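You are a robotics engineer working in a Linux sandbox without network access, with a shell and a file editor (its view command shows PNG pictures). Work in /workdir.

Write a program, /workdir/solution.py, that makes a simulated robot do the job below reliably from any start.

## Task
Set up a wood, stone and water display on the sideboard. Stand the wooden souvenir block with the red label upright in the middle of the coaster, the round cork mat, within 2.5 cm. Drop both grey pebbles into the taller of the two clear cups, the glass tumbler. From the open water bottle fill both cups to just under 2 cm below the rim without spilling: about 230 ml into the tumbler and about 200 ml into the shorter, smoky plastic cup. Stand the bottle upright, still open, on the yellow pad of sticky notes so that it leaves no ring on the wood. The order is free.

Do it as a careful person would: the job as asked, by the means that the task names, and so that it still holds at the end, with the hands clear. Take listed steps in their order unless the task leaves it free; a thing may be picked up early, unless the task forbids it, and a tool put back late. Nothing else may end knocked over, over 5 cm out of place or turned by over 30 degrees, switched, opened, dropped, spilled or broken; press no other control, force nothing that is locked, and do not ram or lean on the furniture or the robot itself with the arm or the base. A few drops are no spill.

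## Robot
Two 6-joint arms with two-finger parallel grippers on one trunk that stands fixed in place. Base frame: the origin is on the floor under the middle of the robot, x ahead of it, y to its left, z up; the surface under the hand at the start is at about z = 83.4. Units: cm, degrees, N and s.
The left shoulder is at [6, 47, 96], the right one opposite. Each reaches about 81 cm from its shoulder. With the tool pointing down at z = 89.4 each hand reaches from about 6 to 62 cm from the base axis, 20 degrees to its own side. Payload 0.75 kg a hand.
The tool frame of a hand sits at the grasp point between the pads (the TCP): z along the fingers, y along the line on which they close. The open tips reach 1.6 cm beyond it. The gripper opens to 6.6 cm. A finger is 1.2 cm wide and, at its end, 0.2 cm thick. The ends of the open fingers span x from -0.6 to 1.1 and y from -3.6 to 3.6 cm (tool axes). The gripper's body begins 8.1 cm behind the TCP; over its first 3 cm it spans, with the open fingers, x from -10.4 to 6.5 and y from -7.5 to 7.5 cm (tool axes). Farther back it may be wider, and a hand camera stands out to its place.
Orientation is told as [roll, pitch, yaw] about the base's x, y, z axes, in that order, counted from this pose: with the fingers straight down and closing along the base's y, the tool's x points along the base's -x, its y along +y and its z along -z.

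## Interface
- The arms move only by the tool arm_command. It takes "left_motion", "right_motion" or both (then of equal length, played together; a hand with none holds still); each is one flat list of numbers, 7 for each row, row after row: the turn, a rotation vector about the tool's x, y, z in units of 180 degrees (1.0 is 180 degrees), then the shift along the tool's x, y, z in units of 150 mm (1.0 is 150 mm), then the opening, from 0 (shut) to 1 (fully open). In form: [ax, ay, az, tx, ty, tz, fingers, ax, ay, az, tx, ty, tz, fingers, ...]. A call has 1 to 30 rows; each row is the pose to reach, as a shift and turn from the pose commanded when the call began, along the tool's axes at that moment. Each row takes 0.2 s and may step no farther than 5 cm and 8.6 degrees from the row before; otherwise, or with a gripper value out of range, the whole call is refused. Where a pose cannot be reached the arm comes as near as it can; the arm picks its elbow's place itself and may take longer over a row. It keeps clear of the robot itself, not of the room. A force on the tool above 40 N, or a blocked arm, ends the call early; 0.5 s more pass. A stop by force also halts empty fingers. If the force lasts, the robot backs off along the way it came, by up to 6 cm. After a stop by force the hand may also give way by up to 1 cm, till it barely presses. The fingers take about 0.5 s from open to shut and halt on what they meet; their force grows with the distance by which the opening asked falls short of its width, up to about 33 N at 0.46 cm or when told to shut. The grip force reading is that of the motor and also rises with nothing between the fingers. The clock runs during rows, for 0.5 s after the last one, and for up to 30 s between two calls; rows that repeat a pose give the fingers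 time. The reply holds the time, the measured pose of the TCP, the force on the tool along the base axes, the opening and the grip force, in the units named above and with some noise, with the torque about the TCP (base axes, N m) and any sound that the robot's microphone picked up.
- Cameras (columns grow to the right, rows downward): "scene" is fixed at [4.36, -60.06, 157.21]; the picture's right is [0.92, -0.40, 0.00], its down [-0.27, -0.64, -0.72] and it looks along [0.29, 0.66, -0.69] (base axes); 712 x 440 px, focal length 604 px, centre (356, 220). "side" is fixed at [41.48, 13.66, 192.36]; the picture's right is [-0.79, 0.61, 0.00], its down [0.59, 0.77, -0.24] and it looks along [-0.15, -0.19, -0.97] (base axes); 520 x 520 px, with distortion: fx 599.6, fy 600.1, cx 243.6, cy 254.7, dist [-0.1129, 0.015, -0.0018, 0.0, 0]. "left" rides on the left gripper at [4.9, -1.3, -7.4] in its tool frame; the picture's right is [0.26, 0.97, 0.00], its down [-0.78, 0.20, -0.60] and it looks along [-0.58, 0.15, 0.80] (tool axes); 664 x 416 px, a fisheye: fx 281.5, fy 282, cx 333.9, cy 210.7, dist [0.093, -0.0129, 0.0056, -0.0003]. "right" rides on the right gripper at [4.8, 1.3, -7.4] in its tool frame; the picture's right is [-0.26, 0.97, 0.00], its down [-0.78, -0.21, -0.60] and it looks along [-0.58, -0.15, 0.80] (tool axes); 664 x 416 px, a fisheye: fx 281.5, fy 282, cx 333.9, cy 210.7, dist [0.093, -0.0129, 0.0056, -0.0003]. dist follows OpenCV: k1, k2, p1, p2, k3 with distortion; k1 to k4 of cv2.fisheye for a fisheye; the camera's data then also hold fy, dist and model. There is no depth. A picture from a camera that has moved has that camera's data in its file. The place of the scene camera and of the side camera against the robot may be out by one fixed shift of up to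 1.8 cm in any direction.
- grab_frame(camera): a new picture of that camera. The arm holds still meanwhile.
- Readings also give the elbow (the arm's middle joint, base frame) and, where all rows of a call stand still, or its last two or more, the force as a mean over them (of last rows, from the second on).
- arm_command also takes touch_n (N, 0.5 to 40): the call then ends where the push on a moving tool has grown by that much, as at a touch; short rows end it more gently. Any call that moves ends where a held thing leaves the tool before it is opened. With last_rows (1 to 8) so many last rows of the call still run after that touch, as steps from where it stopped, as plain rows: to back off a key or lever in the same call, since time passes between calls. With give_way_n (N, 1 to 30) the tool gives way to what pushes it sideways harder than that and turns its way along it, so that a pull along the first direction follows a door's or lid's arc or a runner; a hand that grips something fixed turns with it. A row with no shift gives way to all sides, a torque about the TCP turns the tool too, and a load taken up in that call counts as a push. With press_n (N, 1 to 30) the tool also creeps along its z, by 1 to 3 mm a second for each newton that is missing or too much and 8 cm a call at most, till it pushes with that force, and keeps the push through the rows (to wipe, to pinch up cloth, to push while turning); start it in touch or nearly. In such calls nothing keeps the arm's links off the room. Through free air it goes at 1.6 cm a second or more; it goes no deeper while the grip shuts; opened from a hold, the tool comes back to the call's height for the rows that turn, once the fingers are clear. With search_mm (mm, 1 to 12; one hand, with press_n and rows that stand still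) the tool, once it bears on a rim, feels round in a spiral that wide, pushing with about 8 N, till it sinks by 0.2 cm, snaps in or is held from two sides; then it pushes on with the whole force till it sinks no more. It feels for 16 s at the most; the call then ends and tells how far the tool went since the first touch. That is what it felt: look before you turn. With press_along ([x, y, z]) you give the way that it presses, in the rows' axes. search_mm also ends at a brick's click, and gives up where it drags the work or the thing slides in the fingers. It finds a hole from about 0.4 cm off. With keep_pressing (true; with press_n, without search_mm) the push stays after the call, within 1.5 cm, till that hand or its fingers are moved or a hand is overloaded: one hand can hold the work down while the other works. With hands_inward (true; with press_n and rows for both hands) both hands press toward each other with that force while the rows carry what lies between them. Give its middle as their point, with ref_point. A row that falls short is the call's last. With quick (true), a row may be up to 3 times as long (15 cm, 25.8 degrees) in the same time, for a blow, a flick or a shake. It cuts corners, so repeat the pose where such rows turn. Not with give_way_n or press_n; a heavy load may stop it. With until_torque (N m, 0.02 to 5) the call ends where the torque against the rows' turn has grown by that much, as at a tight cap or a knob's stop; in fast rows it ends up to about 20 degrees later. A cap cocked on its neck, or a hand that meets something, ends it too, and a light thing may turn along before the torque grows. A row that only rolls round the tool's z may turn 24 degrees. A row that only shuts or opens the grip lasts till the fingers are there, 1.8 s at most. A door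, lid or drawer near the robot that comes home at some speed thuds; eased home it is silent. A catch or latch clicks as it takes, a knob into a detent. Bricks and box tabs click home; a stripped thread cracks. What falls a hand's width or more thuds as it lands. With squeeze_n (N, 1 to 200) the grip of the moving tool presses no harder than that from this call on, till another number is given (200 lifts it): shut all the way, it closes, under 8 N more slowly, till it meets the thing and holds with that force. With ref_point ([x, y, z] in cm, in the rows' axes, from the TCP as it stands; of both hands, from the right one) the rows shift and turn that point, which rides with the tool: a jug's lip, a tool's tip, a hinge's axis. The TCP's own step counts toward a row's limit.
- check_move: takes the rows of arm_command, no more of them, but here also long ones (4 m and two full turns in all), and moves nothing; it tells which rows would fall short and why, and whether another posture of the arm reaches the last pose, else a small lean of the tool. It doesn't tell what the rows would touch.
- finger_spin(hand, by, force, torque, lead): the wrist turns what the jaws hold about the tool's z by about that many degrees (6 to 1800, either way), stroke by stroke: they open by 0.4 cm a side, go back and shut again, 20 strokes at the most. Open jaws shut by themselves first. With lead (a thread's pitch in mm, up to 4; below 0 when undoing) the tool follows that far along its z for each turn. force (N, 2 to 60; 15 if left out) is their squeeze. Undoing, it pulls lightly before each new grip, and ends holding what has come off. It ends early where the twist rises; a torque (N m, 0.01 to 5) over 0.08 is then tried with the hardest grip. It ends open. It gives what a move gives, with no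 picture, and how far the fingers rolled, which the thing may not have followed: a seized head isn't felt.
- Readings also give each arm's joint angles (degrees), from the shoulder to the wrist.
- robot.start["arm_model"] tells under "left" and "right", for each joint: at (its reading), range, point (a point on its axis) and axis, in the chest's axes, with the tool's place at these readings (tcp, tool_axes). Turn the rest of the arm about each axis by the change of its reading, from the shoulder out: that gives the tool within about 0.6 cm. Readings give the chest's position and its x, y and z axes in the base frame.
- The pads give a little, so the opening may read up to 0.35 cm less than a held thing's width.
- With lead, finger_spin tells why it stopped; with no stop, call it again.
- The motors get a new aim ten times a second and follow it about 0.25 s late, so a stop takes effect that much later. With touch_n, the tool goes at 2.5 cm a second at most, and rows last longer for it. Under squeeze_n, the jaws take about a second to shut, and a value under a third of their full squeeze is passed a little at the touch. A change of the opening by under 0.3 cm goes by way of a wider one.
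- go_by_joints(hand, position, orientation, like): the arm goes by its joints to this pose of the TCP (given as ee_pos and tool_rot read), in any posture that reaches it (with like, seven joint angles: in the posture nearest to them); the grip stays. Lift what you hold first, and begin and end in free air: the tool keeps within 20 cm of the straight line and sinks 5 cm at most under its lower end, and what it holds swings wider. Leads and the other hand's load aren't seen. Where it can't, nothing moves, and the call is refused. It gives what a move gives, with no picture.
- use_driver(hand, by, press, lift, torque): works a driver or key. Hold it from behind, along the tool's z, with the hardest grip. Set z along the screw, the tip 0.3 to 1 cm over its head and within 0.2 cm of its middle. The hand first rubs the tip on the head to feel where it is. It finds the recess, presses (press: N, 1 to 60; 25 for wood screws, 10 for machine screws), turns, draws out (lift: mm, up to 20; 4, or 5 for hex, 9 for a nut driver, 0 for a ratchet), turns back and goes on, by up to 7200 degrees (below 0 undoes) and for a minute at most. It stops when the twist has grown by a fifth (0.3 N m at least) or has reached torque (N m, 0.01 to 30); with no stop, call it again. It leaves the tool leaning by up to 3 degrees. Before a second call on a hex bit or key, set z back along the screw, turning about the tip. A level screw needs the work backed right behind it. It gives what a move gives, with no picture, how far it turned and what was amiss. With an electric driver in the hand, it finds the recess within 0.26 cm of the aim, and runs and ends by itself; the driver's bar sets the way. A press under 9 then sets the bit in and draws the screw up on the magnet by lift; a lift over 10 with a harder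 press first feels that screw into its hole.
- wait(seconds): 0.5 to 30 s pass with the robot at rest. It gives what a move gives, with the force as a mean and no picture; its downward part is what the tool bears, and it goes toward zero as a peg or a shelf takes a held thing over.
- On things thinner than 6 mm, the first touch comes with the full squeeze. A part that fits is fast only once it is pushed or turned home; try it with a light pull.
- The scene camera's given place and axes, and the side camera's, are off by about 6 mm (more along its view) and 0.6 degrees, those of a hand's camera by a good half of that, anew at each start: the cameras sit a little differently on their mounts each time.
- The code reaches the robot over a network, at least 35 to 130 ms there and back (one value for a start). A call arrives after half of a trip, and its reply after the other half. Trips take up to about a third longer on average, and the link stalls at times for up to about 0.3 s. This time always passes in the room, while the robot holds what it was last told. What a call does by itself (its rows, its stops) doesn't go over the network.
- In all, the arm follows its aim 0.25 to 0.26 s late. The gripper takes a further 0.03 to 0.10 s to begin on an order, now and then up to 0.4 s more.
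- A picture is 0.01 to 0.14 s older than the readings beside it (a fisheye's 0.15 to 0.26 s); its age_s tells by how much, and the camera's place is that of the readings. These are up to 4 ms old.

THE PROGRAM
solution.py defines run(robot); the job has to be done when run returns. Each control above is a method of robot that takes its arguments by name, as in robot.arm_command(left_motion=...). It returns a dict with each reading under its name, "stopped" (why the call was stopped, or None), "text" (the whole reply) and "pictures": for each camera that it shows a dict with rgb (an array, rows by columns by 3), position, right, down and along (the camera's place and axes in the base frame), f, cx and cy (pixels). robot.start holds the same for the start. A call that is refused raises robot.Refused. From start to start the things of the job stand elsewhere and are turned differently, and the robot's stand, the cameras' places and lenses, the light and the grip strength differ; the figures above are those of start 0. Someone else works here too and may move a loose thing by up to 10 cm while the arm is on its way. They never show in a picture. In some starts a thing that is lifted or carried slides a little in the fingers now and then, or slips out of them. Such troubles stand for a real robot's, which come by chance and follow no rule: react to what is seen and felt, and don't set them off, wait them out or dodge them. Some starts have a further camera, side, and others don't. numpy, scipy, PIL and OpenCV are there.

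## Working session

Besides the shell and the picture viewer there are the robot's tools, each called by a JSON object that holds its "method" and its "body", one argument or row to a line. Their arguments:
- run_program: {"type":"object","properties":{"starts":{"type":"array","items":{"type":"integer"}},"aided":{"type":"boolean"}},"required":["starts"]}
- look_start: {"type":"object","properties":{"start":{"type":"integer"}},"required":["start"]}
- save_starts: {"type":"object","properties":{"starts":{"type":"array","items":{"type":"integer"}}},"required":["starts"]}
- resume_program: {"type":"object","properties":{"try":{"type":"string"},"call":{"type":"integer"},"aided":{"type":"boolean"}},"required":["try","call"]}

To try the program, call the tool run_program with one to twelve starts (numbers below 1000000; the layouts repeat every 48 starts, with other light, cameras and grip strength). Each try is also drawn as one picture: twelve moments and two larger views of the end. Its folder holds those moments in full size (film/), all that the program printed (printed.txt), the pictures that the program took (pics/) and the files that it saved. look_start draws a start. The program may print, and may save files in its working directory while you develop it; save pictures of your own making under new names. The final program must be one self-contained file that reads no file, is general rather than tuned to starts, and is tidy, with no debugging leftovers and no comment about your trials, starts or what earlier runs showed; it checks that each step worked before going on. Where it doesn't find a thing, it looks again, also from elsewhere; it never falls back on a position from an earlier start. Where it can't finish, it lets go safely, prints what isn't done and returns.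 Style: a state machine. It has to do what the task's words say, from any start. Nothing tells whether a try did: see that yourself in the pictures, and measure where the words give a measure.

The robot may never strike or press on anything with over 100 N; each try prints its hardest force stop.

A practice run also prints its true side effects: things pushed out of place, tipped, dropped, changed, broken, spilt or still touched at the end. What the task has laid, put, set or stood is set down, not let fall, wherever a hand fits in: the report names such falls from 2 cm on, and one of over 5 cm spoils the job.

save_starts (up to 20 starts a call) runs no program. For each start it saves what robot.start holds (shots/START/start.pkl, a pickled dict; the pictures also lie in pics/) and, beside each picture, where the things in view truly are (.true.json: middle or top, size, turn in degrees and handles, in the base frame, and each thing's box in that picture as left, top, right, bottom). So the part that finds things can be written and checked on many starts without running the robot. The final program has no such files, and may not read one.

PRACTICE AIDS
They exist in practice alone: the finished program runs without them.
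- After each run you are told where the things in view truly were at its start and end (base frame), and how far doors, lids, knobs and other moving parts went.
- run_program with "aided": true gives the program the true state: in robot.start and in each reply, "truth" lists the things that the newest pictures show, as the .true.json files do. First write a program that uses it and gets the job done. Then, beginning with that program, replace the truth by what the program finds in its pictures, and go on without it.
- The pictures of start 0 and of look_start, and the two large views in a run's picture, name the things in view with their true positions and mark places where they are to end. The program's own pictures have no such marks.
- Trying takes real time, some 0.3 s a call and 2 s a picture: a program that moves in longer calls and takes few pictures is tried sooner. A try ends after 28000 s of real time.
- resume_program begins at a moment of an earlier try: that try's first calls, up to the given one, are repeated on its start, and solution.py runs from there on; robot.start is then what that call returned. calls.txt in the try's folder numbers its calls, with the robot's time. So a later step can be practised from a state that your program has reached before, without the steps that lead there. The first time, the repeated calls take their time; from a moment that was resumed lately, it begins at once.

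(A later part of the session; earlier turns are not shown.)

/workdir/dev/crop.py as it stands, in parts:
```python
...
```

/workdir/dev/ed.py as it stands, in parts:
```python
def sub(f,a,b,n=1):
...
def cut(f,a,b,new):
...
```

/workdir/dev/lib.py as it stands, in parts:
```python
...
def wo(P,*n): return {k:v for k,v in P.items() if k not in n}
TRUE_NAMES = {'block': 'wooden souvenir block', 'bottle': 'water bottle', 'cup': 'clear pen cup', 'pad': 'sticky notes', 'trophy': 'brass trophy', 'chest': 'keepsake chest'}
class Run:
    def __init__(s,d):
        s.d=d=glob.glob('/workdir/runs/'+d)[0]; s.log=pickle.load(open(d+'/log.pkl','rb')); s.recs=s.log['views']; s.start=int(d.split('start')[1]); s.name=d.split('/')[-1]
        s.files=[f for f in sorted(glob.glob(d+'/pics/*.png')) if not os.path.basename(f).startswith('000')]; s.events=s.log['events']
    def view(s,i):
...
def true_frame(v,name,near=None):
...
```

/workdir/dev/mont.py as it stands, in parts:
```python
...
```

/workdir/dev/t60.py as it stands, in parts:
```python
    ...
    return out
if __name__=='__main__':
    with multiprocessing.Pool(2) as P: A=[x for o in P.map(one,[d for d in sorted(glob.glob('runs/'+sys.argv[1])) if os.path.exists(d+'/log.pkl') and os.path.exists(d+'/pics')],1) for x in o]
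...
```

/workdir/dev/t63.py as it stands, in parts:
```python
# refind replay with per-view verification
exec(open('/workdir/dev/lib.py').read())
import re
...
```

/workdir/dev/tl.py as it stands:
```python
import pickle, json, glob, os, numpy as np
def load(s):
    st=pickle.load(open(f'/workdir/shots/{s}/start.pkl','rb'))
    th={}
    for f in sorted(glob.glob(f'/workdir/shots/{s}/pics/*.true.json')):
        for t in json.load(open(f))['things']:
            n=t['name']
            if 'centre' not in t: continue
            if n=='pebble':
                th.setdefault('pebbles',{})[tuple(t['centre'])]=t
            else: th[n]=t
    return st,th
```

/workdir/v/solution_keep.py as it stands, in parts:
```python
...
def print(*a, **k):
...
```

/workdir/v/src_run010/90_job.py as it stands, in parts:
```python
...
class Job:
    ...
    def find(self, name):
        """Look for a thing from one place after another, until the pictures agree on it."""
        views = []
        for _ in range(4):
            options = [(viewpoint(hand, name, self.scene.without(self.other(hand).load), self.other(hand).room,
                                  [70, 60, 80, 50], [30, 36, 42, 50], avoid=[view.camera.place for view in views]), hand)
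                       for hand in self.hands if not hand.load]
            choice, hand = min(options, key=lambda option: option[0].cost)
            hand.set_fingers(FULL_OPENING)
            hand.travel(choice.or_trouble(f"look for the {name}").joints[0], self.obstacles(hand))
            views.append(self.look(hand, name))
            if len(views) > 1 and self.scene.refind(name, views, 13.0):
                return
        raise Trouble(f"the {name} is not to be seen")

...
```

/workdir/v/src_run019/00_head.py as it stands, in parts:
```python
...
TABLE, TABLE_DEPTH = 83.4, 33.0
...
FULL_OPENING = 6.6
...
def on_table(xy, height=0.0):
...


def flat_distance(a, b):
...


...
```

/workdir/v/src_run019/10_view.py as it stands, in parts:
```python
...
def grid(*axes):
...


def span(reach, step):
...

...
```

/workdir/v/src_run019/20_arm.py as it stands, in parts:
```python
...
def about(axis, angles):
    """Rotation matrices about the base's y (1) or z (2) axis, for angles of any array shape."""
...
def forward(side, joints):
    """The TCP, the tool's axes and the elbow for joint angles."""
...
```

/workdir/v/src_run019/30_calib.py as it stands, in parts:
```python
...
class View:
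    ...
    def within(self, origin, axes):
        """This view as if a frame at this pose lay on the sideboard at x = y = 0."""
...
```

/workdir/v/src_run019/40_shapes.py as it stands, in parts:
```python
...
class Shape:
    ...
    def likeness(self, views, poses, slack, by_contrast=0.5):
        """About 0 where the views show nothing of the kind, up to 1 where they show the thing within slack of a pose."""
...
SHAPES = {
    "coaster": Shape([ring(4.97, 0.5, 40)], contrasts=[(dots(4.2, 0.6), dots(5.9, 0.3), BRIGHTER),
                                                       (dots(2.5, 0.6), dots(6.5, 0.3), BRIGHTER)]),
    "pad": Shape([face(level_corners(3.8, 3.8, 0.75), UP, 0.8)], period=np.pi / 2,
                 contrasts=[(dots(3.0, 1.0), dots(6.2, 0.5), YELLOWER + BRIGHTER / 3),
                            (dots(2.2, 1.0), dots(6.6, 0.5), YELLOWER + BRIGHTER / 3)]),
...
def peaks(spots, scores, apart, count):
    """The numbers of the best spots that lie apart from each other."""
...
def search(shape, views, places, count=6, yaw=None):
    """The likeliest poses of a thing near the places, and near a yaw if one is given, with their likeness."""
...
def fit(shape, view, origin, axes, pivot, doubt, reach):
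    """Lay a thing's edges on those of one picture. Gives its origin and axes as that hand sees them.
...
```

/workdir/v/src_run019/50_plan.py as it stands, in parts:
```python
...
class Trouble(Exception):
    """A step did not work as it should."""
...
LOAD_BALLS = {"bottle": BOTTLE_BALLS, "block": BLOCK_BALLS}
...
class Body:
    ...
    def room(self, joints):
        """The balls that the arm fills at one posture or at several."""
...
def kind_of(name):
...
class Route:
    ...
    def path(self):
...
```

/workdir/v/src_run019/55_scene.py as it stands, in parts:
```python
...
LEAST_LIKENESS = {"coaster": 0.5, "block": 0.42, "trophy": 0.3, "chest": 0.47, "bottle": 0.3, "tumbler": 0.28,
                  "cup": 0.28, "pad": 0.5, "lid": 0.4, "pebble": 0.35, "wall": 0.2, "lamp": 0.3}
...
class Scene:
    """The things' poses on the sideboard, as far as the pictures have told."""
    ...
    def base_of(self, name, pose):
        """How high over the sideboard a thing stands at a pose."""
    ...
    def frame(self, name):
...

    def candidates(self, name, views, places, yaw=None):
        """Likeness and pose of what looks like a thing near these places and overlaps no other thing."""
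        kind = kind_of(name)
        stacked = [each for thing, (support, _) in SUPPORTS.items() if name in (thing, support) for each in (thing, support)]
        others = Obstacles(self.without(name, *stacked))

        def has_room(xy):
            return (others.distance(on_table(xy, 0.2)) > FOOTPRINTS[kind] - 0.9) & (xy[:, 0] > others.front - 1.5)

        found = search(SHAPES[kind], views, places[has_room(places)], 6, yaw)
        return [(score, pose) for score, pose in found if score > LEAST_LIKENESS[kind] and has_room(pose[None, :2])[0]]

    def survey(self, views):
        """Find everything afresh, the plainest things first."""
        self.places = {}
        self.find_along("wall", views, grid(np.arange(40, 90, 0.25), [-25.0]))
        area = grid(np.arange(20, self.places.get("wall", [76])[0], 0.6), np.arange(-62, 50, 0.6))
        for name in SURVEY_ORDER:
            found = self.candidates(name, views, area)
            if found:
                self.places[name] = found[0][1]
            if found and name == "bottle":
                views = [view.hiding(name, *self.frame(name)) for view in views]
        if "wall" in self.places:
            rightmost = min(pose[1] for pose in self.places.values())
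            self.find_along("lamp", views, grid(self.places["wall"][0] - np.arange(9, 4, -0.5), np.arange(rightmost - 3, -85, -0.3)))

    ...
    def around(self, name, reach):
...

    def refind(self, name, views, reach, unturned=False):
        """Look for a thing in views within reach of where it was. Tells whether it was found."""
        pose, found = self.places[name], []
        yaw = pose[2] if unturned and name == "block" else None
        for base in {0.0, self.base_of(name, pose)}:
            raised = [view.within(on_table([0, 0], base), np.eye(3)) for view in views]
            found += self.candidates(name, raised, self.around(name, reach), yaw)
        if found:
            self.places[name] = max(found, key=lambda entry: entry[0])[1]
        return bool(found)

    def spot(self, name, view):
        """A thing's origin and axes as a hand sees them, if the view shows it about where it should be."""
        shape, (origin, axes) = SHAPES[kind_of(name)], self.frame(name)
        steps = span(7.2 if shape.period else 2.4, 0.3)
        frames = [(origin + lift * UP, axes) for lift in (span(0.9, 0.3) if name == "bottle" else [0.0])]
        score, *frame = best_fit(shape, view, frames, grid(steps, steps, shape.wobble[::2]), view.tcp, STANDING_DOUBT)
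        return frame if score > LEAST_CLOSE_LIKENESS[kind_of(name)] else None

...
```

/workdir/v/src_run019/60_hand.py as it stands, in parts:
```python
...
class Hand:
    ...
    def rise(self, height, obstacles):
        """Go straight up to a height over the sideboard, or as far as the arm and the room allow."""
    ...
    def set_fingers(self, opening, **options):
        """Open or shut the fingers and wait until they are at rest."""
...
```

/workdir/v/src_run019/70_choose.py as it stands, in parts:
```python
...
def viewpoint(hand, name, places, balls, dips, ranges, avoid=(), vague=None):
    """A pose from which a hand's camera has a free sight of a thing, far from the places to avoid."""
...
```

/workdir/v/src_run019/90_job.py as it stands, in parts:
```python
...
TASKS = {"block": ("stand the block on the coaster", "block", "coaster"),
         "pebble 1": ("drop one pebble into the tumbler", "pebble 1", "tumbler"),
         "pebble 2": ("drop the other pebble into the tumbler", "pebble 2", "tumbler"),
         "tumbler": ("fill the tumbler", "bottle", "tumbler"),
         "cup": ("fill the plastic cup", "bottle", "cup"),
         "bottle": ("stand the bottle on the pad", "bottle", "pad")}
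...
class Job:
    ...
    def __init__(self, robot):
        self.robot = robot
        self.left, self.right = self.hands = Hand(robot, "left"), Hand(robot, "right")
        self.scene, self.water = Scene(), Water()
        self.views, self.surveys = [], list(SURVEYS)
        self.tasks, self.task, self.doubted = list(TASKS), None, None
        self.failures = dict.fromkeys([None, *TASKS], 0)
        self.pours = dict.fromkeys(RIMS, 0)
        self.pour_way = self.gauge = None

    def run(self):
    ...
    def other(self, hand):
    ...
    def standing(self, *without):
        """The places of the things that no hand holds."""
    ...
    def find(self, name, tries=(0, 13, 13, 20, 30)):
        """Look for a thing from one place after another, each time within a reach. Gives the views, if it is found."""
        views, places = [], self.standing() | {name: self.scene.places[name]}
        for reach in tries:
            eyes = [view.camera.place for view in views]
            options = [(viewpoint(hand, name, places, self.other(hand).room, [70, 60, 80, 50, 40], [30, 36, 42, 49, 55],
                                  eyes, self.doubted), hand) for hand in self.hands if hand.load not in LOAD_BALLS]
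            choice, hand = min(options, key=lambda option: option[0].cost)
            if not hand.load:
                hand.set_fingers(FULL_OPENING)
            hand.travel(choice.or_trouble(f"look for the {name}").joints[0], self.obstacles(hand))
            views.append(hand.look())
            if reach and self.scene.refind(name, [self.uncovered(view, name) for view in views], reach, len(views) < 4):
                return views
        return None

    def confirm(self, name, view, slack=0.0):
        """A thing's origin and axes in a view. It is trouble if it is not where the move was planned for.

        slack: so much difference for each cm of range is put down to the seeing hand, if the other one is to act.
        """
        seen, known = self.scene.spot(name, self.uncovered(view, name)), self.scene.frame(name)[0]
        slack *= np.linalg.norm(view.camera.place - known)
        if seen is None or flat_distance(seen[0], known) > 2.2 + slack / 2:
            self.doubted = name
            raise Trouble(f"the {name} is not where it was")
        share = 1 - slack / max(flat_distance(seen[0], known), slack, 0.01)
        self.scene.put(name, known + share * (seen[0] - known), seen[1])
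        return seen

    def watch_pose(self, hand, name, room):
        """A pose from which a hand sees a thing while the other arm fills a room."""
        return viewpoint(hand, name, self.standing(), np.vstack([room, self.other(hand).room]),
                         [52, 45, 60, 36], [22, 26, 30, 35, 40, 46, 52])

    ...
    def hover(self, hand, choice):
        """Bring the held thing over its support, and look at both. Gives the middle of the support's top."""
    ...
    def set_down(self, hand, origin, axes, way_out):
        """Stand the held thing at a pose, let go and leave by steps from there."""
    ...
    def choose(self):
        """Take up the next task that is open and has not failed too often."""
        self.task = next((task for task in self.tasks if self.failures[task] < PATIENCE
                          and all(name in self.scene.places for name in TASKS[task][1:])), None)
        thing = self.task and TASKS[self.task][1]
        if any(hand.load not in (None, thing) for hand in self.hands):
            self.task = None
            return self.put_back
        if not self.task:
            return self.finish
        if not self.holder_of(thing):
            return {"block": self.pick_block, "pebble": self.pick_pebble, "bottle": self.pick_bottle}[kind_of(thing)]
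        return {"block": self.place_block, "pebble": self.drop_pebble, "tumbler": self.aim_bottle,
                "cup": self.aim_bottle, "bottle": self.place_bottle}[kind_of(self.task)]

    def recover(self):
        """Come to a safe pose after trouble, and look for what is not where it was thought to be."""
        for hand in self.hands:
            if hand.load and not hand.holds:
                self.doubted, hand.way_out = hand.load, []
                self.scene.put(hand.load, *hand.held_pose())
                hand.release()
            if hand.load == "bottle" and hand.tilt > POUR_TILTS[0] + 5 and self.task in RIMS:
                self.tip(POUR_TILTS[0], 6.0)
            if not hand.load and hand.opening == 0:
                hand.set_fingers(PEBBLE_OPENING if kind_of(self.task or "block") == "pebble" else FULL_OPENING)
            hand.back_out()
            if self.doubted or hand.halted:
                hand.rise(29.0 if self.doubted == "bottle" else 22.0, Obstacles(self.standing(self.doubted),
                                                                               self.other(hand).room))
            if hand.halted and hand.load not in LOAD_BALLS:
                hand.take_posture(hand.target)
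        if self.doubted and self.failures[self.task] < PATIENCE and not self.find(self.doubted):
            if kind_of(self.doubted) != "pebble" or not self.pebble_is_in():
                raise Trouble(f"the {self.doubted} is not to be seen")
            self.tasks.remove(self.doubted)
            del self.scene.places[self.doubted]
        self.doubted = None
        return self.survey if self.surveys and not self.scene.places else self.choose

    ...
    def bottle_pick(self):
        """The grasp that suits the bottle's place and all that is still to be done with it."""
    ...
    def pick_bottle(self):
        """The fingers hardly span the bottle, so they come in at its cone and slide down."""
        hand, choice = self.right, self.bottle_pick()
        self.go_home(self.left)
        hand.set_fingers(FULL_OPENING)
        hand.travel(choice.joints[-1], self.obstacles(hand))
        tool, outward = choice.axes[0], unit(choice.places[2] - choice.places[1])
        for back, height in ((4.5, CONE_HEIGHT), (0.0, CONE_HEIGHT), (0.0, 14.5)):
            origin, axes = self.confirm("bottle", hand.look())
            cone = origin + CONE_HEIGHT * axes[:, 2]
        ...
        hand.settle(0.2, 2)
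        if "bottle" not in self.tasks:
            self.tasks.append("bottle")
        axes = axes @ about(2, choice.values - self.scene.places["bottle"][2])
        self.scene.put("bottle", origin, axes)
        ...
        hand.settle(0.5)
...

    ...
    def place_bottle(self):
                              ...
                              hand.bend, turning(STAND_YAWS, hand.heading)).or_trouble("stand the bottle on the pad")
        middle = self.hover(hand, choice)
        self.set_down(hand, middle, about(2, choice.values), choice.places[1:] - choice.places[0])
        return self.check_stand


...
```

```bash
cd /workdir; cat > dev/t64.py <<'EOF'
# watcher-relative estimate of the held bottle against its target
exec(open('/workdir/dev/lib.py').read())
import multiprocessing
cv2.setNumThreads(1)
MID=np.array([0,0,10.65])
def one(d):
    try: R=Run(d.split('/')[-1])
    except Exception: return []
    out=[]; first=R.recs[[i for i,r in enumerate(R.recs) if r['state']!='survey'][0]]['places']
    bias=None
    for e in R.events:
        if e['kind']!='spot' or e['result'] is None: continue
        r=R.recs[e['view']]
        if not r['truth']: continue
        if e['name']=='bottle' and r['state']=='pick_bottle':
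            if R.recs[e['view']-1]['state']!='pick_bottle': known=r['places']['bottle']
            bias=e['result'][0][:2]-known[:2]
        load,grip,q=r['loads']['right']
        if r['side']!='left' or load!='bottle': continue
        tcp,tool,_=forward('right',q); o,a=tcp+tool@grip[0],tool@grip[1]
        name=e['name']
        if flat_distance(o+a@[0,0,21*(name!='pad')],r['places'][name])>6: continue
        v=R.view(e['view']); t=true_frame(v,name); tb=[x for x in r['truth'] if x['name']=='water bottle']
        if not t or not tb: continue
        true=np.array(tb[0]['centre'])[:2]-t[0][:2]
        nxt=R.recs[min(e['view']+1,len(R.recs)-1)]['places'][name]
        now=(o+a@MID)[:2]-nxt[:2]
        steps=span(2.7,.3); frames=[(o+np.r_[p,0],a) for p in grid(steps,steps)]
        sc=np.array([SHAPES['bottle'].likeness([v.within(*f)],np.zeros((1,3)),.25)[0] for f in frames])
        fits=[fit(SHAPES['bottle'],v,*frames[k],tcp,(0.02,0.4,0.3,0.02),.35) for k in peaks(np.array([f[0] for f in frames]),sc,.6,4)]
        s2=[SHAPES['bottle'].likeness([v.within(*f)],np.zeros((1,3)),.08)[0] for f in fits]; fo,fa=fits[int(np.argmax(s2))]
        m=fo+fa@MID; ray=m-v.camera.place; m=m+ray*((o+a@MID)[2]-m[2])/ray[2]
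        s=e['result'][0]; s=s+SHAPES[name].middle; ray=s-v.camera.place; s=s+ray*(TABLE+SHAPES[name].middle[2]-s[2])/ray[2]
        out.append(dict(run=R.name,view=e['view'],name=name,now=now-true,marker=now-bias-true,rel=m[:2]-s[:2]-true,raw=(fo+fa@MID)[:2]-e['result'][0][:2]-true,score=max(s2),rng=np.linalg.norm(o-v.camera.place),survey=(o+a@MID)[:2]-first[name][:2]-true,bias=bias,seen=(o+a@MID)[:2]-s[:2]-true))
    return out
if __name__=='__main__':
    D=[d for d in sorted(glob.glob('/workdir/runs/01[379]*')) if glob.glob(d+'/pics/0[0-9][1-9]*.png') and os.path.exists(d+'/log.pkl')]
    with multiprocessing.Pool(2) as P: A=[x for o in P.imap(one,D) for x in o]
    pickle.dump(A,open('/workdir/v/t64.pkl','wb'))
    for x in A: print(x['run'][1:3],x['run'][-3:],'%-7s'%x['name'],'r%2.0f s%.2f'%(x['rng'],x['score']),*['%s %5.1f %5.1f'%(k,*x[k]) for k in('now','marker','rel','raw')])
    for n in('tumbler','cup','pad'):
        for k in('now','marker','rel','raw','survey','seen'):
            e=np.array([np.linalg.norm(x[k]) for x in A if x['name']==n]); print(n,k,'med %.2f rms %.2f max %.2f'%(np.median(e),np.sqrt((e**2).mean()),e.max()))
EOF
timeout 570 python dev/t64.py 2>&1 | cut -c1-200
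```

```text
13 116 tumbler r37 s0.40 now   0.3   0.3 marker   0.2   0.1 rel  -0.2   0.6 raw   0.1  -0.8
13 116 cup     r44 s0.38 now  -0.1   0.4 marker  -0.2   0.2 rel  -1.1   0.9 raw  -0.8   0.6
13 116 pad     r34 s0.32 now  -0.2   0.4 marker  -0.3   0.2 rel   0.3  -0.3 raw  -0.6   1.0
13 117 tumbler r37 s0.39 now   0.2  -0.6 marker  -0.2  -0.2 rel   0.2   1.0 raw  -0.1   0.3
13 117 cup     r46 s0.27 now   0.9  -0.8 marker   0.5  -0.3 rel   1.4  -0.2 raw   0.7   0.8
13 117 cup     r47 s0.28 now   0.4  -0.1 marker  -0.0   0.4 rel  -0.2   1.5 raw  -1.3   2.7
13 117 cup     r47 s0.32 now   0.2   0.1 marker  -0.3   0.6 rel   0.8   0.9 raw  -0.8   2.7
13 117 cup     r47 s0.27 now  -0.0   0.3 marker  -0.5   0.8 rel   0.5   1.8 raw  -0.9   3.2
13 117 cup     r47 s0.23 now  -0.1   0.4 marker  -0.6   0.9 rel   1.2   0.6 raw  -0.5   2.3
13 117 pad     r44 s0.29 now   0.7  -0.8 marker   0.3  -0.3 rel  -0.3   0.5 raw   0.1  -0.2
13 118 tumbler r37 s0.45 now  -0.1   0.1 marker  -0.1  -0.4 rel   0.0  -0.2 raw  -0.0  -0.7
13 118 cup     r43 s0.51 now  -0.4  -0.1 marker  -0.4  -0.6 rel  -1.2   0.6 raw  -0.6   0.1
13 118 pad     r45 s0.36 now  -0.1   0.2 marker  -0.1  -0.3 rel -15.6  17.5 raw  -0.5   0.3
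13 119 tumbler r37 s0.52 now   0.1   0.4 marker   0.2   0.4 rel  -0.1   0.3 raw   0.5  -0.7
13 119 cup     r44 s0.49 now   0.8   0.1 marker   0.8   0.1 rel  -0.7   0.8 raw   0.4  -0.3
13 119 pad     r21 s0.45 now   0.4   0.4 marker   0.4   0.4 rel  -0.0   0.9 raw   0.2  -0.3
13 120 tumbler r37 s0.41 now   0.2   0.5 marker  -0.3   0.5 rel  -0.1   0.3 raw  -0.1   0.0
13 120 cup     r43 s0.40 now   0.6   0.1 marker   0.1   0.1 rel   0.6  -0.2 raw   1.7  -1.4
13 120 pad     r44 s0.31 now   0.4   0.2 marker  -0.1   0.2 rel  -0.9   1.9 raw   0.0   0.4
13 121 tumbler r37 s0.37 now  -0.5  -0.6 marker  -0.8  -0.2 rel  -0.3  -0.2 raw  -0.4   0.8
13 121 cup     r44 s0.31 now   0.2  -1.0 marker  -0.0  -0.7 rel  -0.3   0.0 raw  -0.3   0.1
13 121 pad     r29 s0.33 now   0.2  -0.4 marker  -0.1  -0.1 rel  -1.9   3.4 raw   0.6  -0.0
13 122 tumbler r37 s0.43 now  -0.2  -0.7 marker   0.2  -0.1 rel   0.2   0.9 raw   0.2   0.1
13 122 cup     r39 s0.48 now  -0.0  -0.7 marker   0.4  -0.1 rel  -0.8   0.6 raw   0.1  -0.2
13 122 pad     r34 s0.36 now  -0.3  -0.1 marker   0.1   0.4 rel   1.3  -1.7 raw   0.7  -0.9
13 124 tumbler r37 s0.42 now   0.3   0.4 marker   0.2   0.4 rel   0.0  -0.3 raw   0.0  -0.5
13 124 cup     r41 s0.57 now   0.7   0.3 marker   0.6   0.3 rel   0.1  -0.5 raw   0.7  -1.2
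13 124 pad     r38 s0.38 now   0.2   0.1 marker   0.1   0.0 rel   0.6  -0.9 raw  -0.4   0.3
13 124 pad     r44 s0.34 now  -0.3   1.7 marker  -0.4   1.7 rel   0.1  -0.2 raw  -0.6   0.6
13 127 tumbler r37 s0.42 now   0.5   0.2 marker   0.5   0.3 rel  -0.1   0.4 raw   0.0  -0.5
13 127 cup     r39 s0.41 now  -0.1   0.2 marker  -0.1   0.3 rel  -1.1   0.4 raw  -0.6   0.1
13 127 pad     r28 s0.42 now   0.4  -0.1 marker   0.3  -0.0 rel  12.9 -19.2 raw   0.3  -0.2
17 128 tumbler r37 s0.47 now  -0.3   0.0 marker  -0.3   0.0 rel  -0.5   1.3 raw  -0.3   0.5
17 128 cup     r41 s0.51 now  -0.3   0.1 marker  -0.3   0.1 rel  -0.9   1.1 raw  -0.0  -0.0
17 128 pad     r33 s0.44 now  -0.0   0.2 marker  -0.0   0.2 rel  -3.2   5.0 raw   0.4  -0.2
17 131 tumbler r37 s0.44 now   0.6   0.1 marker   0.1  -0.1 rel  -0.4   0.9 raw  -0.2  -0.8
17 131 cup     r43 s0.35 now   0.2   0.4 marker  -0.3   0.1 rel  -0.5   0.5 raw  -0.1   0.3
17 131 pad     r38 s0.35 now   0.5   0.2 marker  -0.0  -0.1 rel  -1.9   1.9 raw  -0.7   0.6
17 132 pad     r38 s0.26 now  -0.3   0.0 marker  -0.2   0.1 rel   0.1  -0.4 raw   1.7  -2.1
17 132 tumbler r37 s0.40 now  -0.1  -0.1 marker  -0.2   0.0 rel  -0.3   0.1 raw   0.0  -0.7
17 132 cup     r38 s0.53 now  -0.2   0.2 marker  -0.3   0.3 rel  -0.4   0.4 raw   0.1  -0.2
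17 132 pad     r38 s0.46 now   0.1   0.2 marker   0.0   0.3 rel  -1.5   1.7 raw  -0.4   0.4
17 133 tumbler r38 s0.42 now  -0.1  -0.4 marker  -0.3  -0.4 rel  -0.4   0.1 raw  -0.2  -0.3
17 133 cup     r46 s0.50 now  -0.1   0.0 marker  -0.2  -0.0 rel  -1.4   1.1 raw  -0.5   0.0
17 133 pad     r28 s0.51 now   0.4  -0.0 marker   0.3  -0.1 rel   1.6  -3.3 raw  -0.3   0.4
17 134 tumbler r37 s0.48 now   0.0   0.2 marker  -0.2  -0.2 rel  -0.2   0.5 raw  -0.2   0.3
17 134 cup     r39 s0.50 now  -0.2   0.5 marker  -0.4   0.1 rel   0.2  -0.2 raw   0.2  -0.3
17 134 pad     r29 s0.39 now   0.7   0.5 marker   0.5   0.1 rel -38.7 110.2 raw   0.3  -0.5
17 135 tumbler r37 s0.44 now  -0.2  -0.4 marker   0.2  -0.4 rel   0.2   0.5 raw   0.1   0.1
17 135 cup     r43 s0.29 now   0.4  -0.7 marker   0.9  -0.8 rel   1.3  -1.0 raw   0.7  -0.8
17 135 cup     r41 s0.28 now   0.1  -0.2 marker   0.6  -0.2 rel   2.1  -1.8 raw   1.2  -1.3
17 135 cup     r43 s0.29 now  -0.0  -0.2 marker   0.5  -0.2 rel  -5.9   6.2 raw   0.4  -1.0
17 135 pad     r38 s0.31 now  -0.0   0.4 marker   0.5   0.4 rel  -0.9   1.6 raw   0.7  -0.7
17 136 tumbler r42 s0.56 now   0.2  -0.1 marker   0.3   0.2 rel  -0.6   0.5 raw  -0.1  -0.1
17 136 cup     r52 s0.17 now  -0.0  -0.0 marker   0.2   0.2 rel   3.6  -3.0 raw   3.4  -2.7
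17 136 pad     r45 s0.20 now   0.4  -0.1 marker   0.6   0.2 rel -13.3   4.2 raw  -0.2  -0.0
17 137 tumbler r38 s0.37 now  -0.1   0.0 marker  -0.7   0.2 rel  -0.1   1.4 raw  -0.1   0.3
17 137 cup     r39 s0.53 now   0.8  -0.0 marker   0.3   0.1 rel  -0.7   0.3 raw  -0.2  -0.4
17 137 pad     r29 s0.49 now   1.3   0.0 marker   0.7   0.2 rel  14.7 -23.2 raw  -0.0  -0.3
19 131 tumbler r38 s0.41 now   0.4   0.2 marker  -0.0   0.1 rel  -0.4   1.4 raw  -0.1  -0.1
19 131 cup     r45 s0.45 now   0.4   0.2 marker  -0.1   0.1 rel  -1.2   1.2 raw   0.2  -0.1
19 131 pad     r34 s0.45 now   0.7   0.1 marker   0.2   0.0 rel  -1.7   1.7 raw  -0.6   0.4
19 132 pad     r38 s0.45 now  -0.4  -0.1 marker  -0.4  -0.1 rel  -1.6   1.7 raw  -0.8   0.8
19 132 tumbler r37 s0.42 now   0.2  -0.2 marker   0.1  -0.1 rel  -0.5   1.0 raw  -0.2  -0.4
19 132 cup     r38 s0.57 now  -0.1   0.1 marker  -0.1   0.1 rel  -0.2  -0.3 raw   0.1  -0.4
19 132 pad     r37 s0.44 now   0.1   0.0 marker   0.0   0.0 rel  -2.4   2.7 raw  -1.0   1.1
19 136 tumbler r37 s0.53 now   0.1  -0.0 marker   0.2   0.2 rel  -0.1   1.2 raw  -0.0   0.0
19 136 cup     r39 s0.53 now  -0.0  -0.1 marker   0.1   0.2 rel  -0.2   0.1 raw   0.2  -0.9
19 136 pad     r33 s0.41 now   0.5  -0.1 marker   0.6   0.2 rel  -3.6   7.8 raw   0.4  -0.2
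19 138 tumbler r38 s0.38 now  -0.6  -0.1 marker  -0.6   0.0 rel  -0.4  -3.1 raw  -0.2  -2.2
19 138 cup     r46 s0.51 now  -0.1  -0.3 marker  -0.1  -0.2 rel   1.3  -1.4 raw   1.9  -2.4
19 138 pad     r39 s0.29 now  -0.1   0.0 marker  -0.1   0.1 rel  -0.1   0.0 raw  -1.4   1.5
19 139 tumbler r37 s0.42 now   0.2  -0.1 marker   0.5  -0.3 rel  -0.8   1.6 raw  -0.3   0.0
19 139 cup     r40 s0.39 now  -0.5   0.4 marker  -0.3   0.2 rel  -0.7   0.7 raw   0.1   0.1
19 139 pad     r28 s0.46 now  -0.1   0.5 marker   0.2   0.2 rel   3.4  -7.3 raw  -0.1  -0.0
19 140 tumbler r38 s0.39 now  -0.0   0.2 marker   0.2   0.2 rel   0.2   0.3 raw   0.2   0.1
19 140 cup     r46 s0.52 now  -0.0   0.0 marker   0.1   0.0 rel  -0.9   0.8 raw  -0.5   0.1
19 140 pad     r38 s0.33 now   0.6   0.0 marker   0.7   0.0 rel  -1.1   1.6 raw  -0.4   0.6
19 141 tumbler r37 s0.55 now   0.7   0.1 marker  -0.5   0.7 rel  -0.6   0.8 raw  -0.1  -0.2
19 141 cup     r24 s0.53 now   0.3   1.0 marker  -0.9   1.6 rel  -1.0   2.8 raw  -0.2   0.2
19 141 pad     r33 s0.51 now   1.3  -0.1 marker   0.1   0.5 rel   0.3  -1.1 raw  -0.1  -0.0
19 147 tumbler r41 s0.46 now  -0.1  -0.1 marker   0.1  -0.1 rel   0.3   0.5 raw   0.4  -0.8
19 147 cup     r44 s0.35 now   0.8  -0.1 marker   1.0  -0.2 rel   2.9  -2.1 raw   1.0  -0.8
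19 147 pad     r39 s0.35 now   0.3   0.1 marker   0.5   0.1 rel   1.1  -0.8 raw   2.0  -1.6
tumbler now med 0.40 rms 0.44 max 0.77
tumbler marker med 0.37 rms 0.44 max 0.80
tumbler rel med 0.65 rms 1.06 max 3.12
tumbler raw med 0.36 rms 0.67 max 2.22
tumbler survey med 0.28 rms 1.75 max 6.51
tumbler seen med 0.80 rms 0.91 max 1.78
cup now med 0.41 rms 0.57 max 1.20
cup marker med 0.41 rms 0.63 max 1.79
cup rel med 1.31 rms 2.29 max 8.62
cup raw med 0.59 rms 1.61 max 4.34
cup survey med 0.31 rms 1.04 max 5.24
cup seen med 0.86 rms 0.90 max 1.81
pad now med 0.43 rms 0.65 max 1.72
pad marker med 0.34 rms 0.51 max 1.72
pad rel med 2.31 rms 23.86 max 116.81
pad raw med 0.58 rms 1.05 max 2.66
pad survey med 0.41 rms 0.55 max 1.29
pad seen med 1.28 rms 1.24 max 1.83
```

```bash
cd /workdir; python - <<'EOF'
import pickle,numpy as np
A=pickle.load(open('v/t64.pkl','rb'))
for n in('tumbler','cup','pad'):
    X=[x for x in A if x['name']==n and not(x['run'][-3:]=='124' and n=='pad' and x['now'][1]>1)]
    print(n,len(X),'mean',np.mean([x['now'] for x in X],0).round(2),*['s%.1f rms %.2f max %.2f |'%(s,np.sqrt(np.mean([((x['now']-s*x['bias'])**2).sum() for x in X])),max(np.linalg.norm(x['now']-s*x['bias']) for x in X)) for s in(0,.3,.5,.7,1)])
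EOF
grep -n -i "pad\|sticky" start0/pics/000_scene.json | head -5; ls runs/019_start141; tail -30 runs/019_start141/printed.txt
```

```text
tumbler 25 mean [ 0.07 -0.01] s0.0 rms 0.44 max 0.77 | s0.3 rms 0.39 max 0.75 | s0.5 rms 0.38 max 0.75 | s0.7 rms 0.39 max 0.76 | s1.0 rms 0.44 max 0.80 |
cup 31 mean [0.14 0.02] s0.0 rms 0.57 max 1.20 | s0.3 rms 0.55 max 1.19 | s0.5 rms 0.55 max 1.33 | s0.7 rms 0.57 max 1.50 | s1.0 rms 0.63 max 1.79 |
pad 27 mean [0.27 0.06] s0.0 rms 0.57 max 1.29 | s0.3 rms 0.49 max 1.09 | s0.5 rms 0.45 max 0.98 | s0.7 rms 0.42 max 0.87 | s1.0 rms 0.41 max 0.75 |
calls.txt
dev.txt
film
film.png
log.pkl
pics
printed.txt
solution.py
Trouble: the cup is not where it was.
```

```bash
cd /workdir; grep -n "spot cup\|watch the cup\|pour into the cup" runs/019_start147/dev.txt runs/019_start141/dev.txt | cut -c6-200; grep -h "spot cup" runs/01[79]*/dev.txt | awk '{print $8, $0}' | sed 's/.*range \([0-9]*\) scores \[\([^]]*\)\].*/\1 \2/' | awk '{m=0; for(i=2;i<=NF;i++) if($i>m) m=$i; printf "%s:%s ", $1, m}'; echo; rm -f v/a.png; python dev/crop.py 3 70 3 '019_start141:46,50,52:cup' '019_start147:49,53,55:cup' 2>&1 | tail -3
```

```text
019_start147/dev.txt:87:253 315.4    choice pour into the cup cost 2.1 [ 75.  -78.    2.5] q [ 35.  24.  92. -74.  56.  52.]
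019_start147/dev.txt:88:253 315.4    choice watch the cup cost 3.0 [-45.  36.  35.] q [ 59.  26.  83. -34.  21.  40.]
019_start147/dev.txt:89:256 320.3    spot cup v49 left range 36 scores [0.29 0.29 0.29 0.29 0.28] NONE
019_start147/dev.txt:97:266 334.2    choice pour into the cup cost 3.2 [ 90.  -78.    2.5] q [ 31.  22.  96. -78.  42.  45.]
019_start147/dev.txt:98:266 334.2    choice watch the cup cost 2.7 [-30.  36.  35.] q [ 71.  36.  66. -50.  44.  67.]
019_start147/dev.txt:99:269 338.4    spot cup v53 left range 36 scores [0.44 0.46 0.46 0.45 0.44] err [ 1.07  0.13 -0.3 ] yaw -0 tilt 0.4
019_start147/dev.txt:101:273 346.0    choice watch the cup cost 2.7 [-30.  36.  35.] q [ 71.  36.  66. -50.  44.  67.]
019_start147/dev.txt:102:275 347.6    spot cup v55 left range 36 scores [0.47 0.48 0.47 0.49 0.48] err [ 0.96  0.2  -0.24] yaw -0 tilt 0.3
019_start141/dev.txt:84:230 298.6    choice pour into the cup cost 0.8 [-37.5  78.    1.2] q [ 54.  21. 112.   4. -27.  43.]
019_start141/dev.txt:85:230 298.6    choice watch the cup cost 7.5 [-67.5  36.   46. ] q [ 20. -21. 135.  62.  42. -87.]
019_start141/dev.txt:86:233 304.7    spot cup v46 left range 47 scores [0.23 0.09 0.27 0.26 0.25] NONE
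019_start141/dev.txt:94:243 318.4    choice pour into the cup cost 1.0 [-45.   78.    1.2] q [ 57.  22. 109.  27. -28.  26.]
019_start141/dev.txt:95:243 318.4    choice watch the cup cost 11.8 [-67.5  36.   40. ] q [  30.  -10.  129. -113.  -32.   92.]
019_start141/dev.txt:96:248 327.2    spot cup v50 left range 41 scores [0.29 0.3  0.3  0.35 0.29] err [ 0.02 -1.01 -0.05] yaw -0 tilt 0.2
019_start141/dev.txt:98:253 342.0    choice watch the cup cost 11.8 [-67.5  36.   40. ] q [  30.  -10.  129. -113.  -32.   92.]
019_start141/dev.txt:99:255 343.6    spot cup v52 left range 41 scores [0.42 0.41 0.4  0.41 0.4 ] err [-0.11 -0.69  0.06] yaw 0 tilt 0.2
32:0.43 32:0.48 37:0.45 37:0.48 28:0.48 28:0.49 36:0.4 36:0.46 32:0.15 32:0.58 32:0.54 36:0.41 36:0.36 36:0.51 36:0.36 36:0.48 36:0.37 48:0.46 48:0.4 28:0.52 28:0.51 36:0.39 36:0.52 28:0.48 28:0.47 29:0.5 29:0.51 36:0.54 36:0.52 32:0.5 32:0.56 36:0.41 36:0.44 47:0.27 41:0.35 41:0.42 36:0.29 36:0.46 36:0.49 
```

View /workdir/v/a.png

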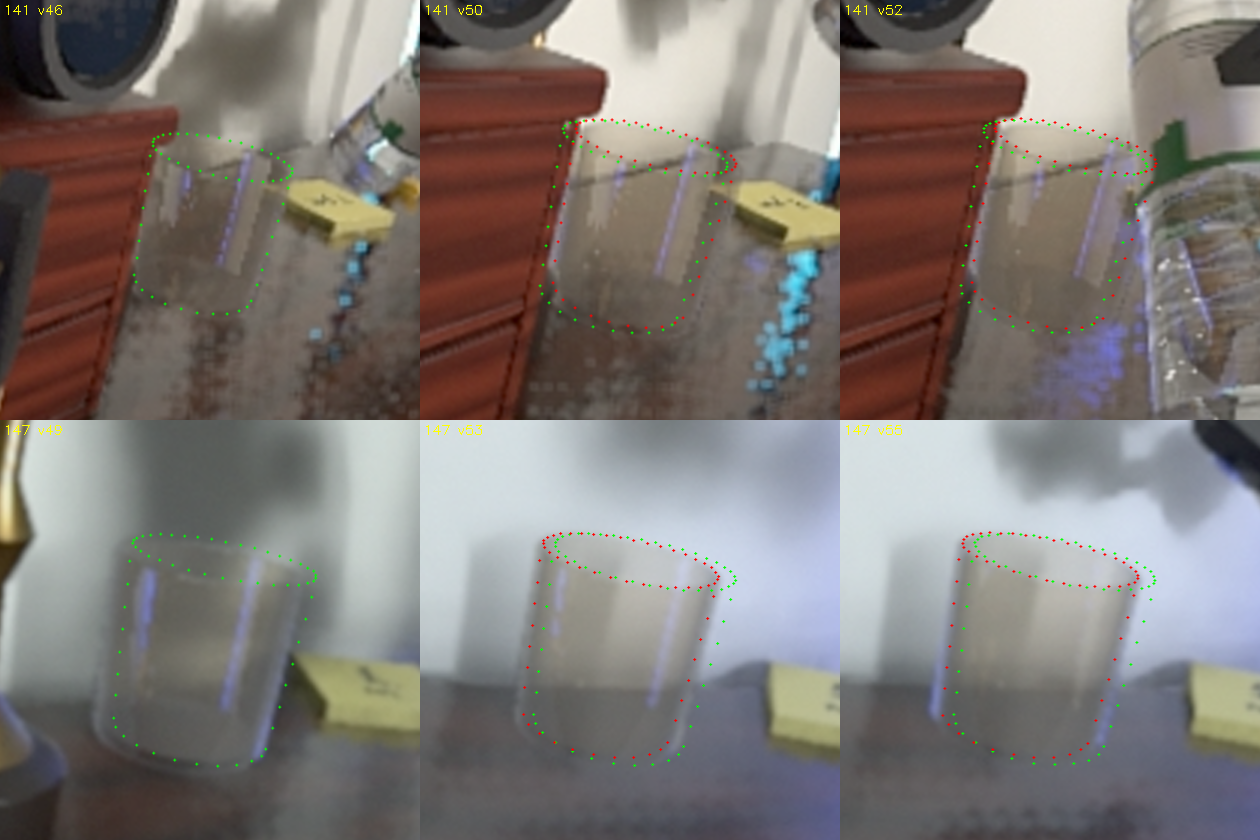

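```bash
cd /workdir; cat > dev/t65.py <<'EOF'
# per-view close scores at the recorded block / bottle refinds
exec(open('/workdir/dev/lib.py').read())
import re, multiprocessing
cv2.setNumThreads(1)
SC=[]
_bf=best_fit
def best_fit(*a):
    r=_bf(*a); SC.append(r[0]); return r
def one(d):
    L=[l for l in open(d) if re.search(r'refind (block|bottle) \[',l)]; o=[]
    if not L or not glob.glob(d[:-7]+'pics/0[0-9][1-9]*.png'): return o
    R=Run(d.split('/')[-2])
    for l in L:
        name,vs,p=re.search(r'refind ([a-z]+) \[(.*?)\].*-> \[(.*?)\]',l).groups(); V=[R.view(int(i)) for i in vs.split(',')]
        S=Scene(); S.places=dict(V[-1].rec['places']); S.places[name]=np.array(p.split(),float); SC.clear()
        for v in V: S.spot(name,v)
        o.append((name,R.name[1:3]+'/'+R.name[-3:],np.sort(SC)[::-1].round(2)))
    return o
if __name__=='__main__':
    with multiprocessing.Pool(2) as P: A=[x for o in P.imap(one,sorted(glob.glob('/workdir/runs/01[3579]*/dev.txt'))) for x in o]
    for n in('block','bottle'): print(n,*['%s%s'%x[1:] for x in A if x[0]==n])
EOF
timeout 570 python dev/t65.py 2>&1 | tail
```

```text
block 13/116[0.63 0.54] 13/117[0.58 0.58] 13/118[0.57 0.57] 13/119[0.59 0.55] 13/120[0.63 0.61] 13/121[0.56 0.52] 13/122[0.6  0.54] 13/124[0.64 0.59] 13/124[0.6  0.56] 13/127[0.6  0.43] 17/128[0.66 0.6 ] 17/131[0.57 0.56] 17/132[0.56 0.56] 17/133[0.62 0.55] 17/134[0.62 0.6 ] 17/135[0.55 0.47] 17/137[0.61 0.56] 19/131[0.58 0.55] 19/132[0.57 0.56] 19/136[0.56 0.54] 19/138[0.58 0.56] 19/139[0.64 0.61] 19/140[0.57 0.47] 19/141[0.6  0.55] 19/147[0.6  0.57]
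bottle 13/116[0.65 0.59] 13/117[0.66 0.65] 13/118[0.69 0.64] 13/119[0.69 0.67] 13/120[0.68 0.65] 13/121[0.67 0.67] 13/122[0.71 0.69] 13/124[0.67 0.66] 13/127[0.67 0.65] 17/128[0.69 0.67] 17/131[0.66 0.64] 17/132[0.71 0.68] 17/132[0.71 0.7 ] 17/133[0.71 0.7 ] 17/134[0.67 0.67] 17/135[0.71 0.68] 17/136[0.68 0.67] 17/137[0.66 0.65] 19/131[0.65 0.65] 19/132[0.7  0.68] 19/132[0.71 0.71] 19/136[0.69 0.68] 19/138[0.68 0.66] 19/139[0.7  0.67] 19/140[0.71 0.69] 19/141[0.7  0.67] 19/147[0.69 0.65]
```

```bash
cd /workdir; python - <<'EOF'
exec(open('/workdir/dev/ed.py').read())
sub('src/55_scene.py','''    def candidates(self, name, views, places, yaw=None):
        """Likeness and pose of what looks like a thing near these places and overlaps no other thing."""''','''    def candidates(self, name, views, places, least, yaw=None):
        """Likeness and pose of what looks enough like a thing near these places and overlaps no other thing."""''')
sub('src/55_scene.py','if score > LEAST_LIKENESS[kind] and has_room','if score > least and has_room')
sub('src/55_scene.py','found = self.candidates(name, views, area)','found = self.candidates(name, views, area, LEAST_LIKENESS[kind_of(name)])')
cut('src/55_scene.py','    def refind(','    def spot(','''    def refind(self, name, views, reach, unturned=False):
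        """Look for a thing within reach of where it was. Tells whether two of the views show it at one place."""
        before, found = self.places[name], []
        yaw = before[2] if unturned and name == "block" else None
        for base in {0.0, self.base_of(name, before)}:
            raised = [view.within(on_table([0, 0], base), np.eye(3)) for view in views]
            found += self.candidates(name, raised, self.around(name, reach), 0.75 * LEAST_LIKENESS[kind_of(name)], yaw)
        for _, pose in sorted(found, key=lambda entry: -entry[0])[:3]:
            self.places[name] = pose
            if sum(self.spot(name, view) is not None for view in views) >= 2:
                return True
        self.places[name] = before
        return False

''')
sub('src/90_job.py','''        self.tasks, self.task, self.doubted = list(TASKS), None, None
''','''        self.tasks, self.task, self.doubted, self.misses = list(TASKS), None, None, []
''')
sub('src/90_job.py','''        self.pour_way = self.gauge = None
''','''        self.pour_way = self.gauge = self.side_error = None
''')
sub('src/90_job.py','''for hand in self.hands if hand.load not in LOAD_BALLS]
            choice, hand = min(options, key=lambda option: option[0].cost)
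            if not hand.load:
                hand.set_fingers(FULL_OPENING)
''','''for hand in self.hands if not hand.load]
            choice, hand = min(options, key=lambda option: option[0].cost)
            hand.set_fingers(FULL_OPENING)
''')
sub('src/90_job.py','''            self.doubted = name
            raise Trouble(f"the {name} is not where''','''            self.doubted = name
            self.misses.append((known, view.camera.place))
            raise Trouble(f"the {name} is not where''')
sub('src/90_job.py','''        """A pose from which a hand sees a thing while the other arm fills a room."""
        return viewpoint(hand, name, self.standing(), np.vstack([room, self.other(hand).room]),
                         [52, 45, 60, 36], [22, 26, 30, 35, 40, 46, 52])''','''        """A pose from which a hand sees a thing while the other arm fills a room, and has not missed it before."""
        poor = [eye for place, eye in self.misses if flat_distance(place, self.scene.places[name]) < 2.2]
        return viewpoint(hand, name, self.standing(), np.vstack([room, self.other(hand).room]),
                         [52, 45, 60, 36], [22, 26, 30, 35, 40, 46, 52], poor)''')
sub('src/90_job.py','''            if self.doubted or hand.halted:
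                hand.rise(''','''            if (self.doubted and hand.load in (None, *LOAD_BALLS)) or hand.halted:
                hand.rise(''')
sub('src/90_job.py','''        """The fingers hardly span the bottle, so they come in at its cone and slide down."""
        hand, choice = self.right, self.bottle_pick()
''','''        """The fingers hardly span the bottle, so they come in at its cone and slide down.

        Where the hand meets the bottle tells how far the arm errs when it comes from the side.
        """
        hand, choice, known = self.right, self.bottle_pick(), self.scene.frame("bottle")[0]
''')
sub('src/90_job.py','''        if "bottle" not in self.tasks:
            self.tasks.append("bottle")
''','''        self.side_error = 0.8 * np.clip(origin - known, -1.3, 1.3) * [1, 1, 0]
        if "bottle" not in self.tasks:
            self.tasks.append("bottle")
''')
sub('src/90_job.py','''        middle = self.hover(hand, choice)
        self.set_down(hand, middle, about(2, choice.values), choice''','''        middle = self.hover(hand, choice) + self.side_error
        self.set_down(hand, middle, about(2, choice.values), choice''')
EOF
cat src/80_water.py
```

```text
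# ---------------------------------------------------------------- water

# Each cup's inside: the height and radius of its bottom and of its rim.
INSIDES = {"tumbler": ((1.35, 3.38), (TUMBLER_RIM[0], 3.72)), "cup": ((0.4, 3.35), (CUP_RIM[0], 3.65))}
FREEBOARD, MENISCUS, PAUSE_SHORT = 1.85, 0.25, 42.0
TILT_RANGE = (40, 121)
# Shallow water cannot be told from a cup's bottom, so it scores between a clear ring and none.
SHALLOW_SCORE, NOISE_SCORE = 0.27, 0.16


def inner_radius(name, heights):
    return np.interp(heights, *zip(*INSIDES[name]))


def volume_at(name, level):
    (bottom, low), high = INSIDES[name][0], inner_radius(name, level)
    return np.pi * (level - bottom) * (low * low + low * high + high * high) / 3


def level_of(name, volume):
    heights = np.linspace(INSIDES[name][0][0], INSIDES[name][1][0], 50)
    return np.interp(volume, volume_at(name, heights), heights)


def head_table():
    """How high the water stands over the bottle's lip, by degrees of tilt (rows) and ml of content (columns)."""
    cells = grid(span(3.0, 0.2), span(3.0, 0.2), np.arange(0.3, BOTTLE_HEIGHT, 0.2))
    cells = cells[np.hypot(cells[:, 0], cells[:, 1]) < np.interp(cells[:, 2], [13.3, 19.3], [3.08, 1.1])]
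    along, across = cells[:, 2] - BOTTLE_HEIGHT, cells[:, 0] - 1.1
    return np.array([np.sort(along * np.cos(tilt) - across * np.sin(tilt))[::125]
                     for tilt in np.radians(np.arange(*TILT_RANGE))], np.float32)


class Water:
    """Many guesses at how the bottle empties into the cups, weighed by the levels that the pictures show.

    A guess has the bottle's content, the error of its tilt, the ease of its outflow and what each cup has got.
    """

    def __init__(self, count=4000):
        self.heads, self.chance, self.count = head_table(), np.random.default_rng(0), count
        self.content = self.chance.uniform(470, self.heads.shape[1] - 1, count)
        self.bias = self.scatter(1.0)
        self.ease = 25 * np.exp(self.chance.normal(0, 0.25, count))
        self.poured = {name: np.zeros(count) for name in INSIDES}

    def scatter(self, size):
        """Mostly small changes, and a few large ones."""
        return size * self.chance.standard_t(3, self.count).clip(-8, 8)

    def doubt_tilt(self):
        self.bias = 0.5 * self.bias + self.scatter(1.2)

    def flows(self, tilt):
        rows = np.clip(tilt + self.bias, TILT_RANGE[0], TILT_RANGE[1] - 1) - TILT_RANGE[0]
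        columns = np.clip(self.content, 0, self.heads.shape[1] - 1)
        return self.ease * np.maximum(sample(self.heads, np.c_[columns, rows]), 0) ** 1.5

    def run(self, name, tilts, seconds):
        """Let time pass, toward the end of which the tilt goes from one value to another."""
        ramp = seconds - 0.25 - np.array([0.25 + abs(tilts[1] - tilts[0]) / 35, 0])
        for moment in np.arange(0.05, seconds, 0.1):
            out = np.minimum(0.1 * self.flows(np.interp(moment, ramp, tilts)), self.content)
            self.content -= out
            self.poured[name] += out

    def weigh(self, name, levels, scores, calm):
        """Keep the guesses whose level a picture bears out. A calm surface tells more than a ruffled one."""
        more = np.maximum(self.scatter(6.0 if calm else 2.5), -self.poured[name])
        borne_out = np.interp(level_of(name, self.poured[name] + more), levels, np.maximum(scores, NOISE_SCORE))
        weights = np.exp((24 if calm else 14) * borne_out)
        kept = self.chance.choice(self.count, self.count, p=weights / weights.sum())
        self.poured = {cup: (poured + more * (cup == name))[kept] for cup, poured in self.poured.items()}
        self.content = np.maximum(self.content - more, 0)[kept]
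        self.bias = self.bias[kept] + self.scatter(0.25)
        self.ease = self.ease[kept] * np.exp(self.scatter(0.04))

    def running(self, name):
        """Whether enough may have run into a cup to be seen."""
        return np.quantile(self.poured[name], 0.85) > 20

    def missing(self, name):
        return volume_at(name, RIMS[name][0] - FREEBOARD) - float(np.median(self.poured[name]))

    def tilt_for(self, flow):
        """The least tilt at which about so many ml a second would run."""
        tilts = np.arange(POUR_TILTS[0], POUR_TILTS[-1], 0.25)
        flows = np.array([self.flows(tilt)[:400].mean() for tilt in tilts])
        return float(tilts[np.argmax(flows >= flow)] if flows.max() >= flow else tilts[-1])


class Gauge:
    """Reads a cup's level in the pictures of a camera that stands still: a ring that is there, is new and has moved."""

    def __init__(self, name, view, origin, axes):
        camera = view.within(origin, axes).camera
        self.levels = np.arange(INSIDES[name][0][0] - 0.3, RIMS[name][0] - 0.6, 0.05)
        points, tangents = circle(1.0, 0.0, 90)
        radii, heights = inner_radius(name, self.levels)[:, None, None] - MENISCUS, self.levels[:, None, None]
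        rings, self.normals = camera.outline(points * radii + (TABLE + heights) * UP, tangents)
        rim, across = camera.outline(points * (RIMS[name][1] - 0.08) + (TABLE + RIMS[name][0]) * UP, tangents)
        shifts = grid(span(3, 0.25), span(3, 0.25))
        at_rim = edge_agreement(view.field(1.0), rim + shifts[:, None], across).mean(1)
        self.rings = rings + shifts[np.argmax(at_rim - 0.005 * (shifts ** 2).sum(1))]
        self.view, self.middle = view, origin + RIMS[name][0] / 2 * UP
        around = self.rings.mean((0, 1)) + grid(span(70, 0.93), span(70, 0.93))
        self.marks = around[np.argsort(-np.linalg.norm(sample(view.field(1.0), around), axis=1))[:3000]]
        self.first = self.last = log_colours(view.rgb)

    def past(self, room):
        """Where the camera sees past an arm's balls."""
        camera, mask = self.view.camera, self.view.mask.copy()
        for ball, distance in zip(room, np.linalg.norm(room[:, :3] - camera.place, axis=1)):
            if distance < np.linalg.norm(self.middle - camera.place):
                radius = camera.focal[0] * (ball[3] + 0.3) / distance
                cv2.circle(mask, camera.pixels(ball[:3]).astype(int).tolist(), int(radius), 0, -1)
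        return mask

    def steadied(self, view, mask):
        """A picture, laid on the first one: the watching arm creeps, by about what its readings tell."""
        told = view.camera.pixels(self.middle) - self.view.camera.pixels(self.middle)
        shifts, marks = grid(span(2.5, 0.25), span(2.5, 0.25)), self.marks[sample(mask, self.marks) > 0]
        alike = sample(view.field(1.0), marks + told + shifts[:, None]) * sample(self.view.field(1.0), marks)
        x, y = told + shifts[np.argmax(alike.sum((1, 2)) / (len(marks) + 1) - 0.002 * (shifts ** 2).sum(1))]
        return cv2.warpAffine(view.rgb, np.array([[1, 0, -x], [0, 1, -y]]), mask.shape[::-1], flags=cv2.INTER_CUBIC)

    def scores(self, view, room):
        """How well a picture bears out each level. What the pouring arm hides counts neither way."""
        mask = self.past(room)
        now = log_colours(self.steadied(view, mask))
        fields = [edge_field(edge_tensor(now - earlier), 1.0, 0.008) for earlier in (0.0, self.first, self.last)]
        self.last = now
        agreement = edge_agreement(np.average(fields, 0, (2, 1, 1)).astype(np.float32), self.rings, self.normals)
        scores = np.where(sample(mask, self.rings) > 0, agreement, SHALLOW_SCORE).mean(1)
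        return np.where(self.levels > self.levels[0] + 1.0, scores, SHALLOW_SCORE)
```

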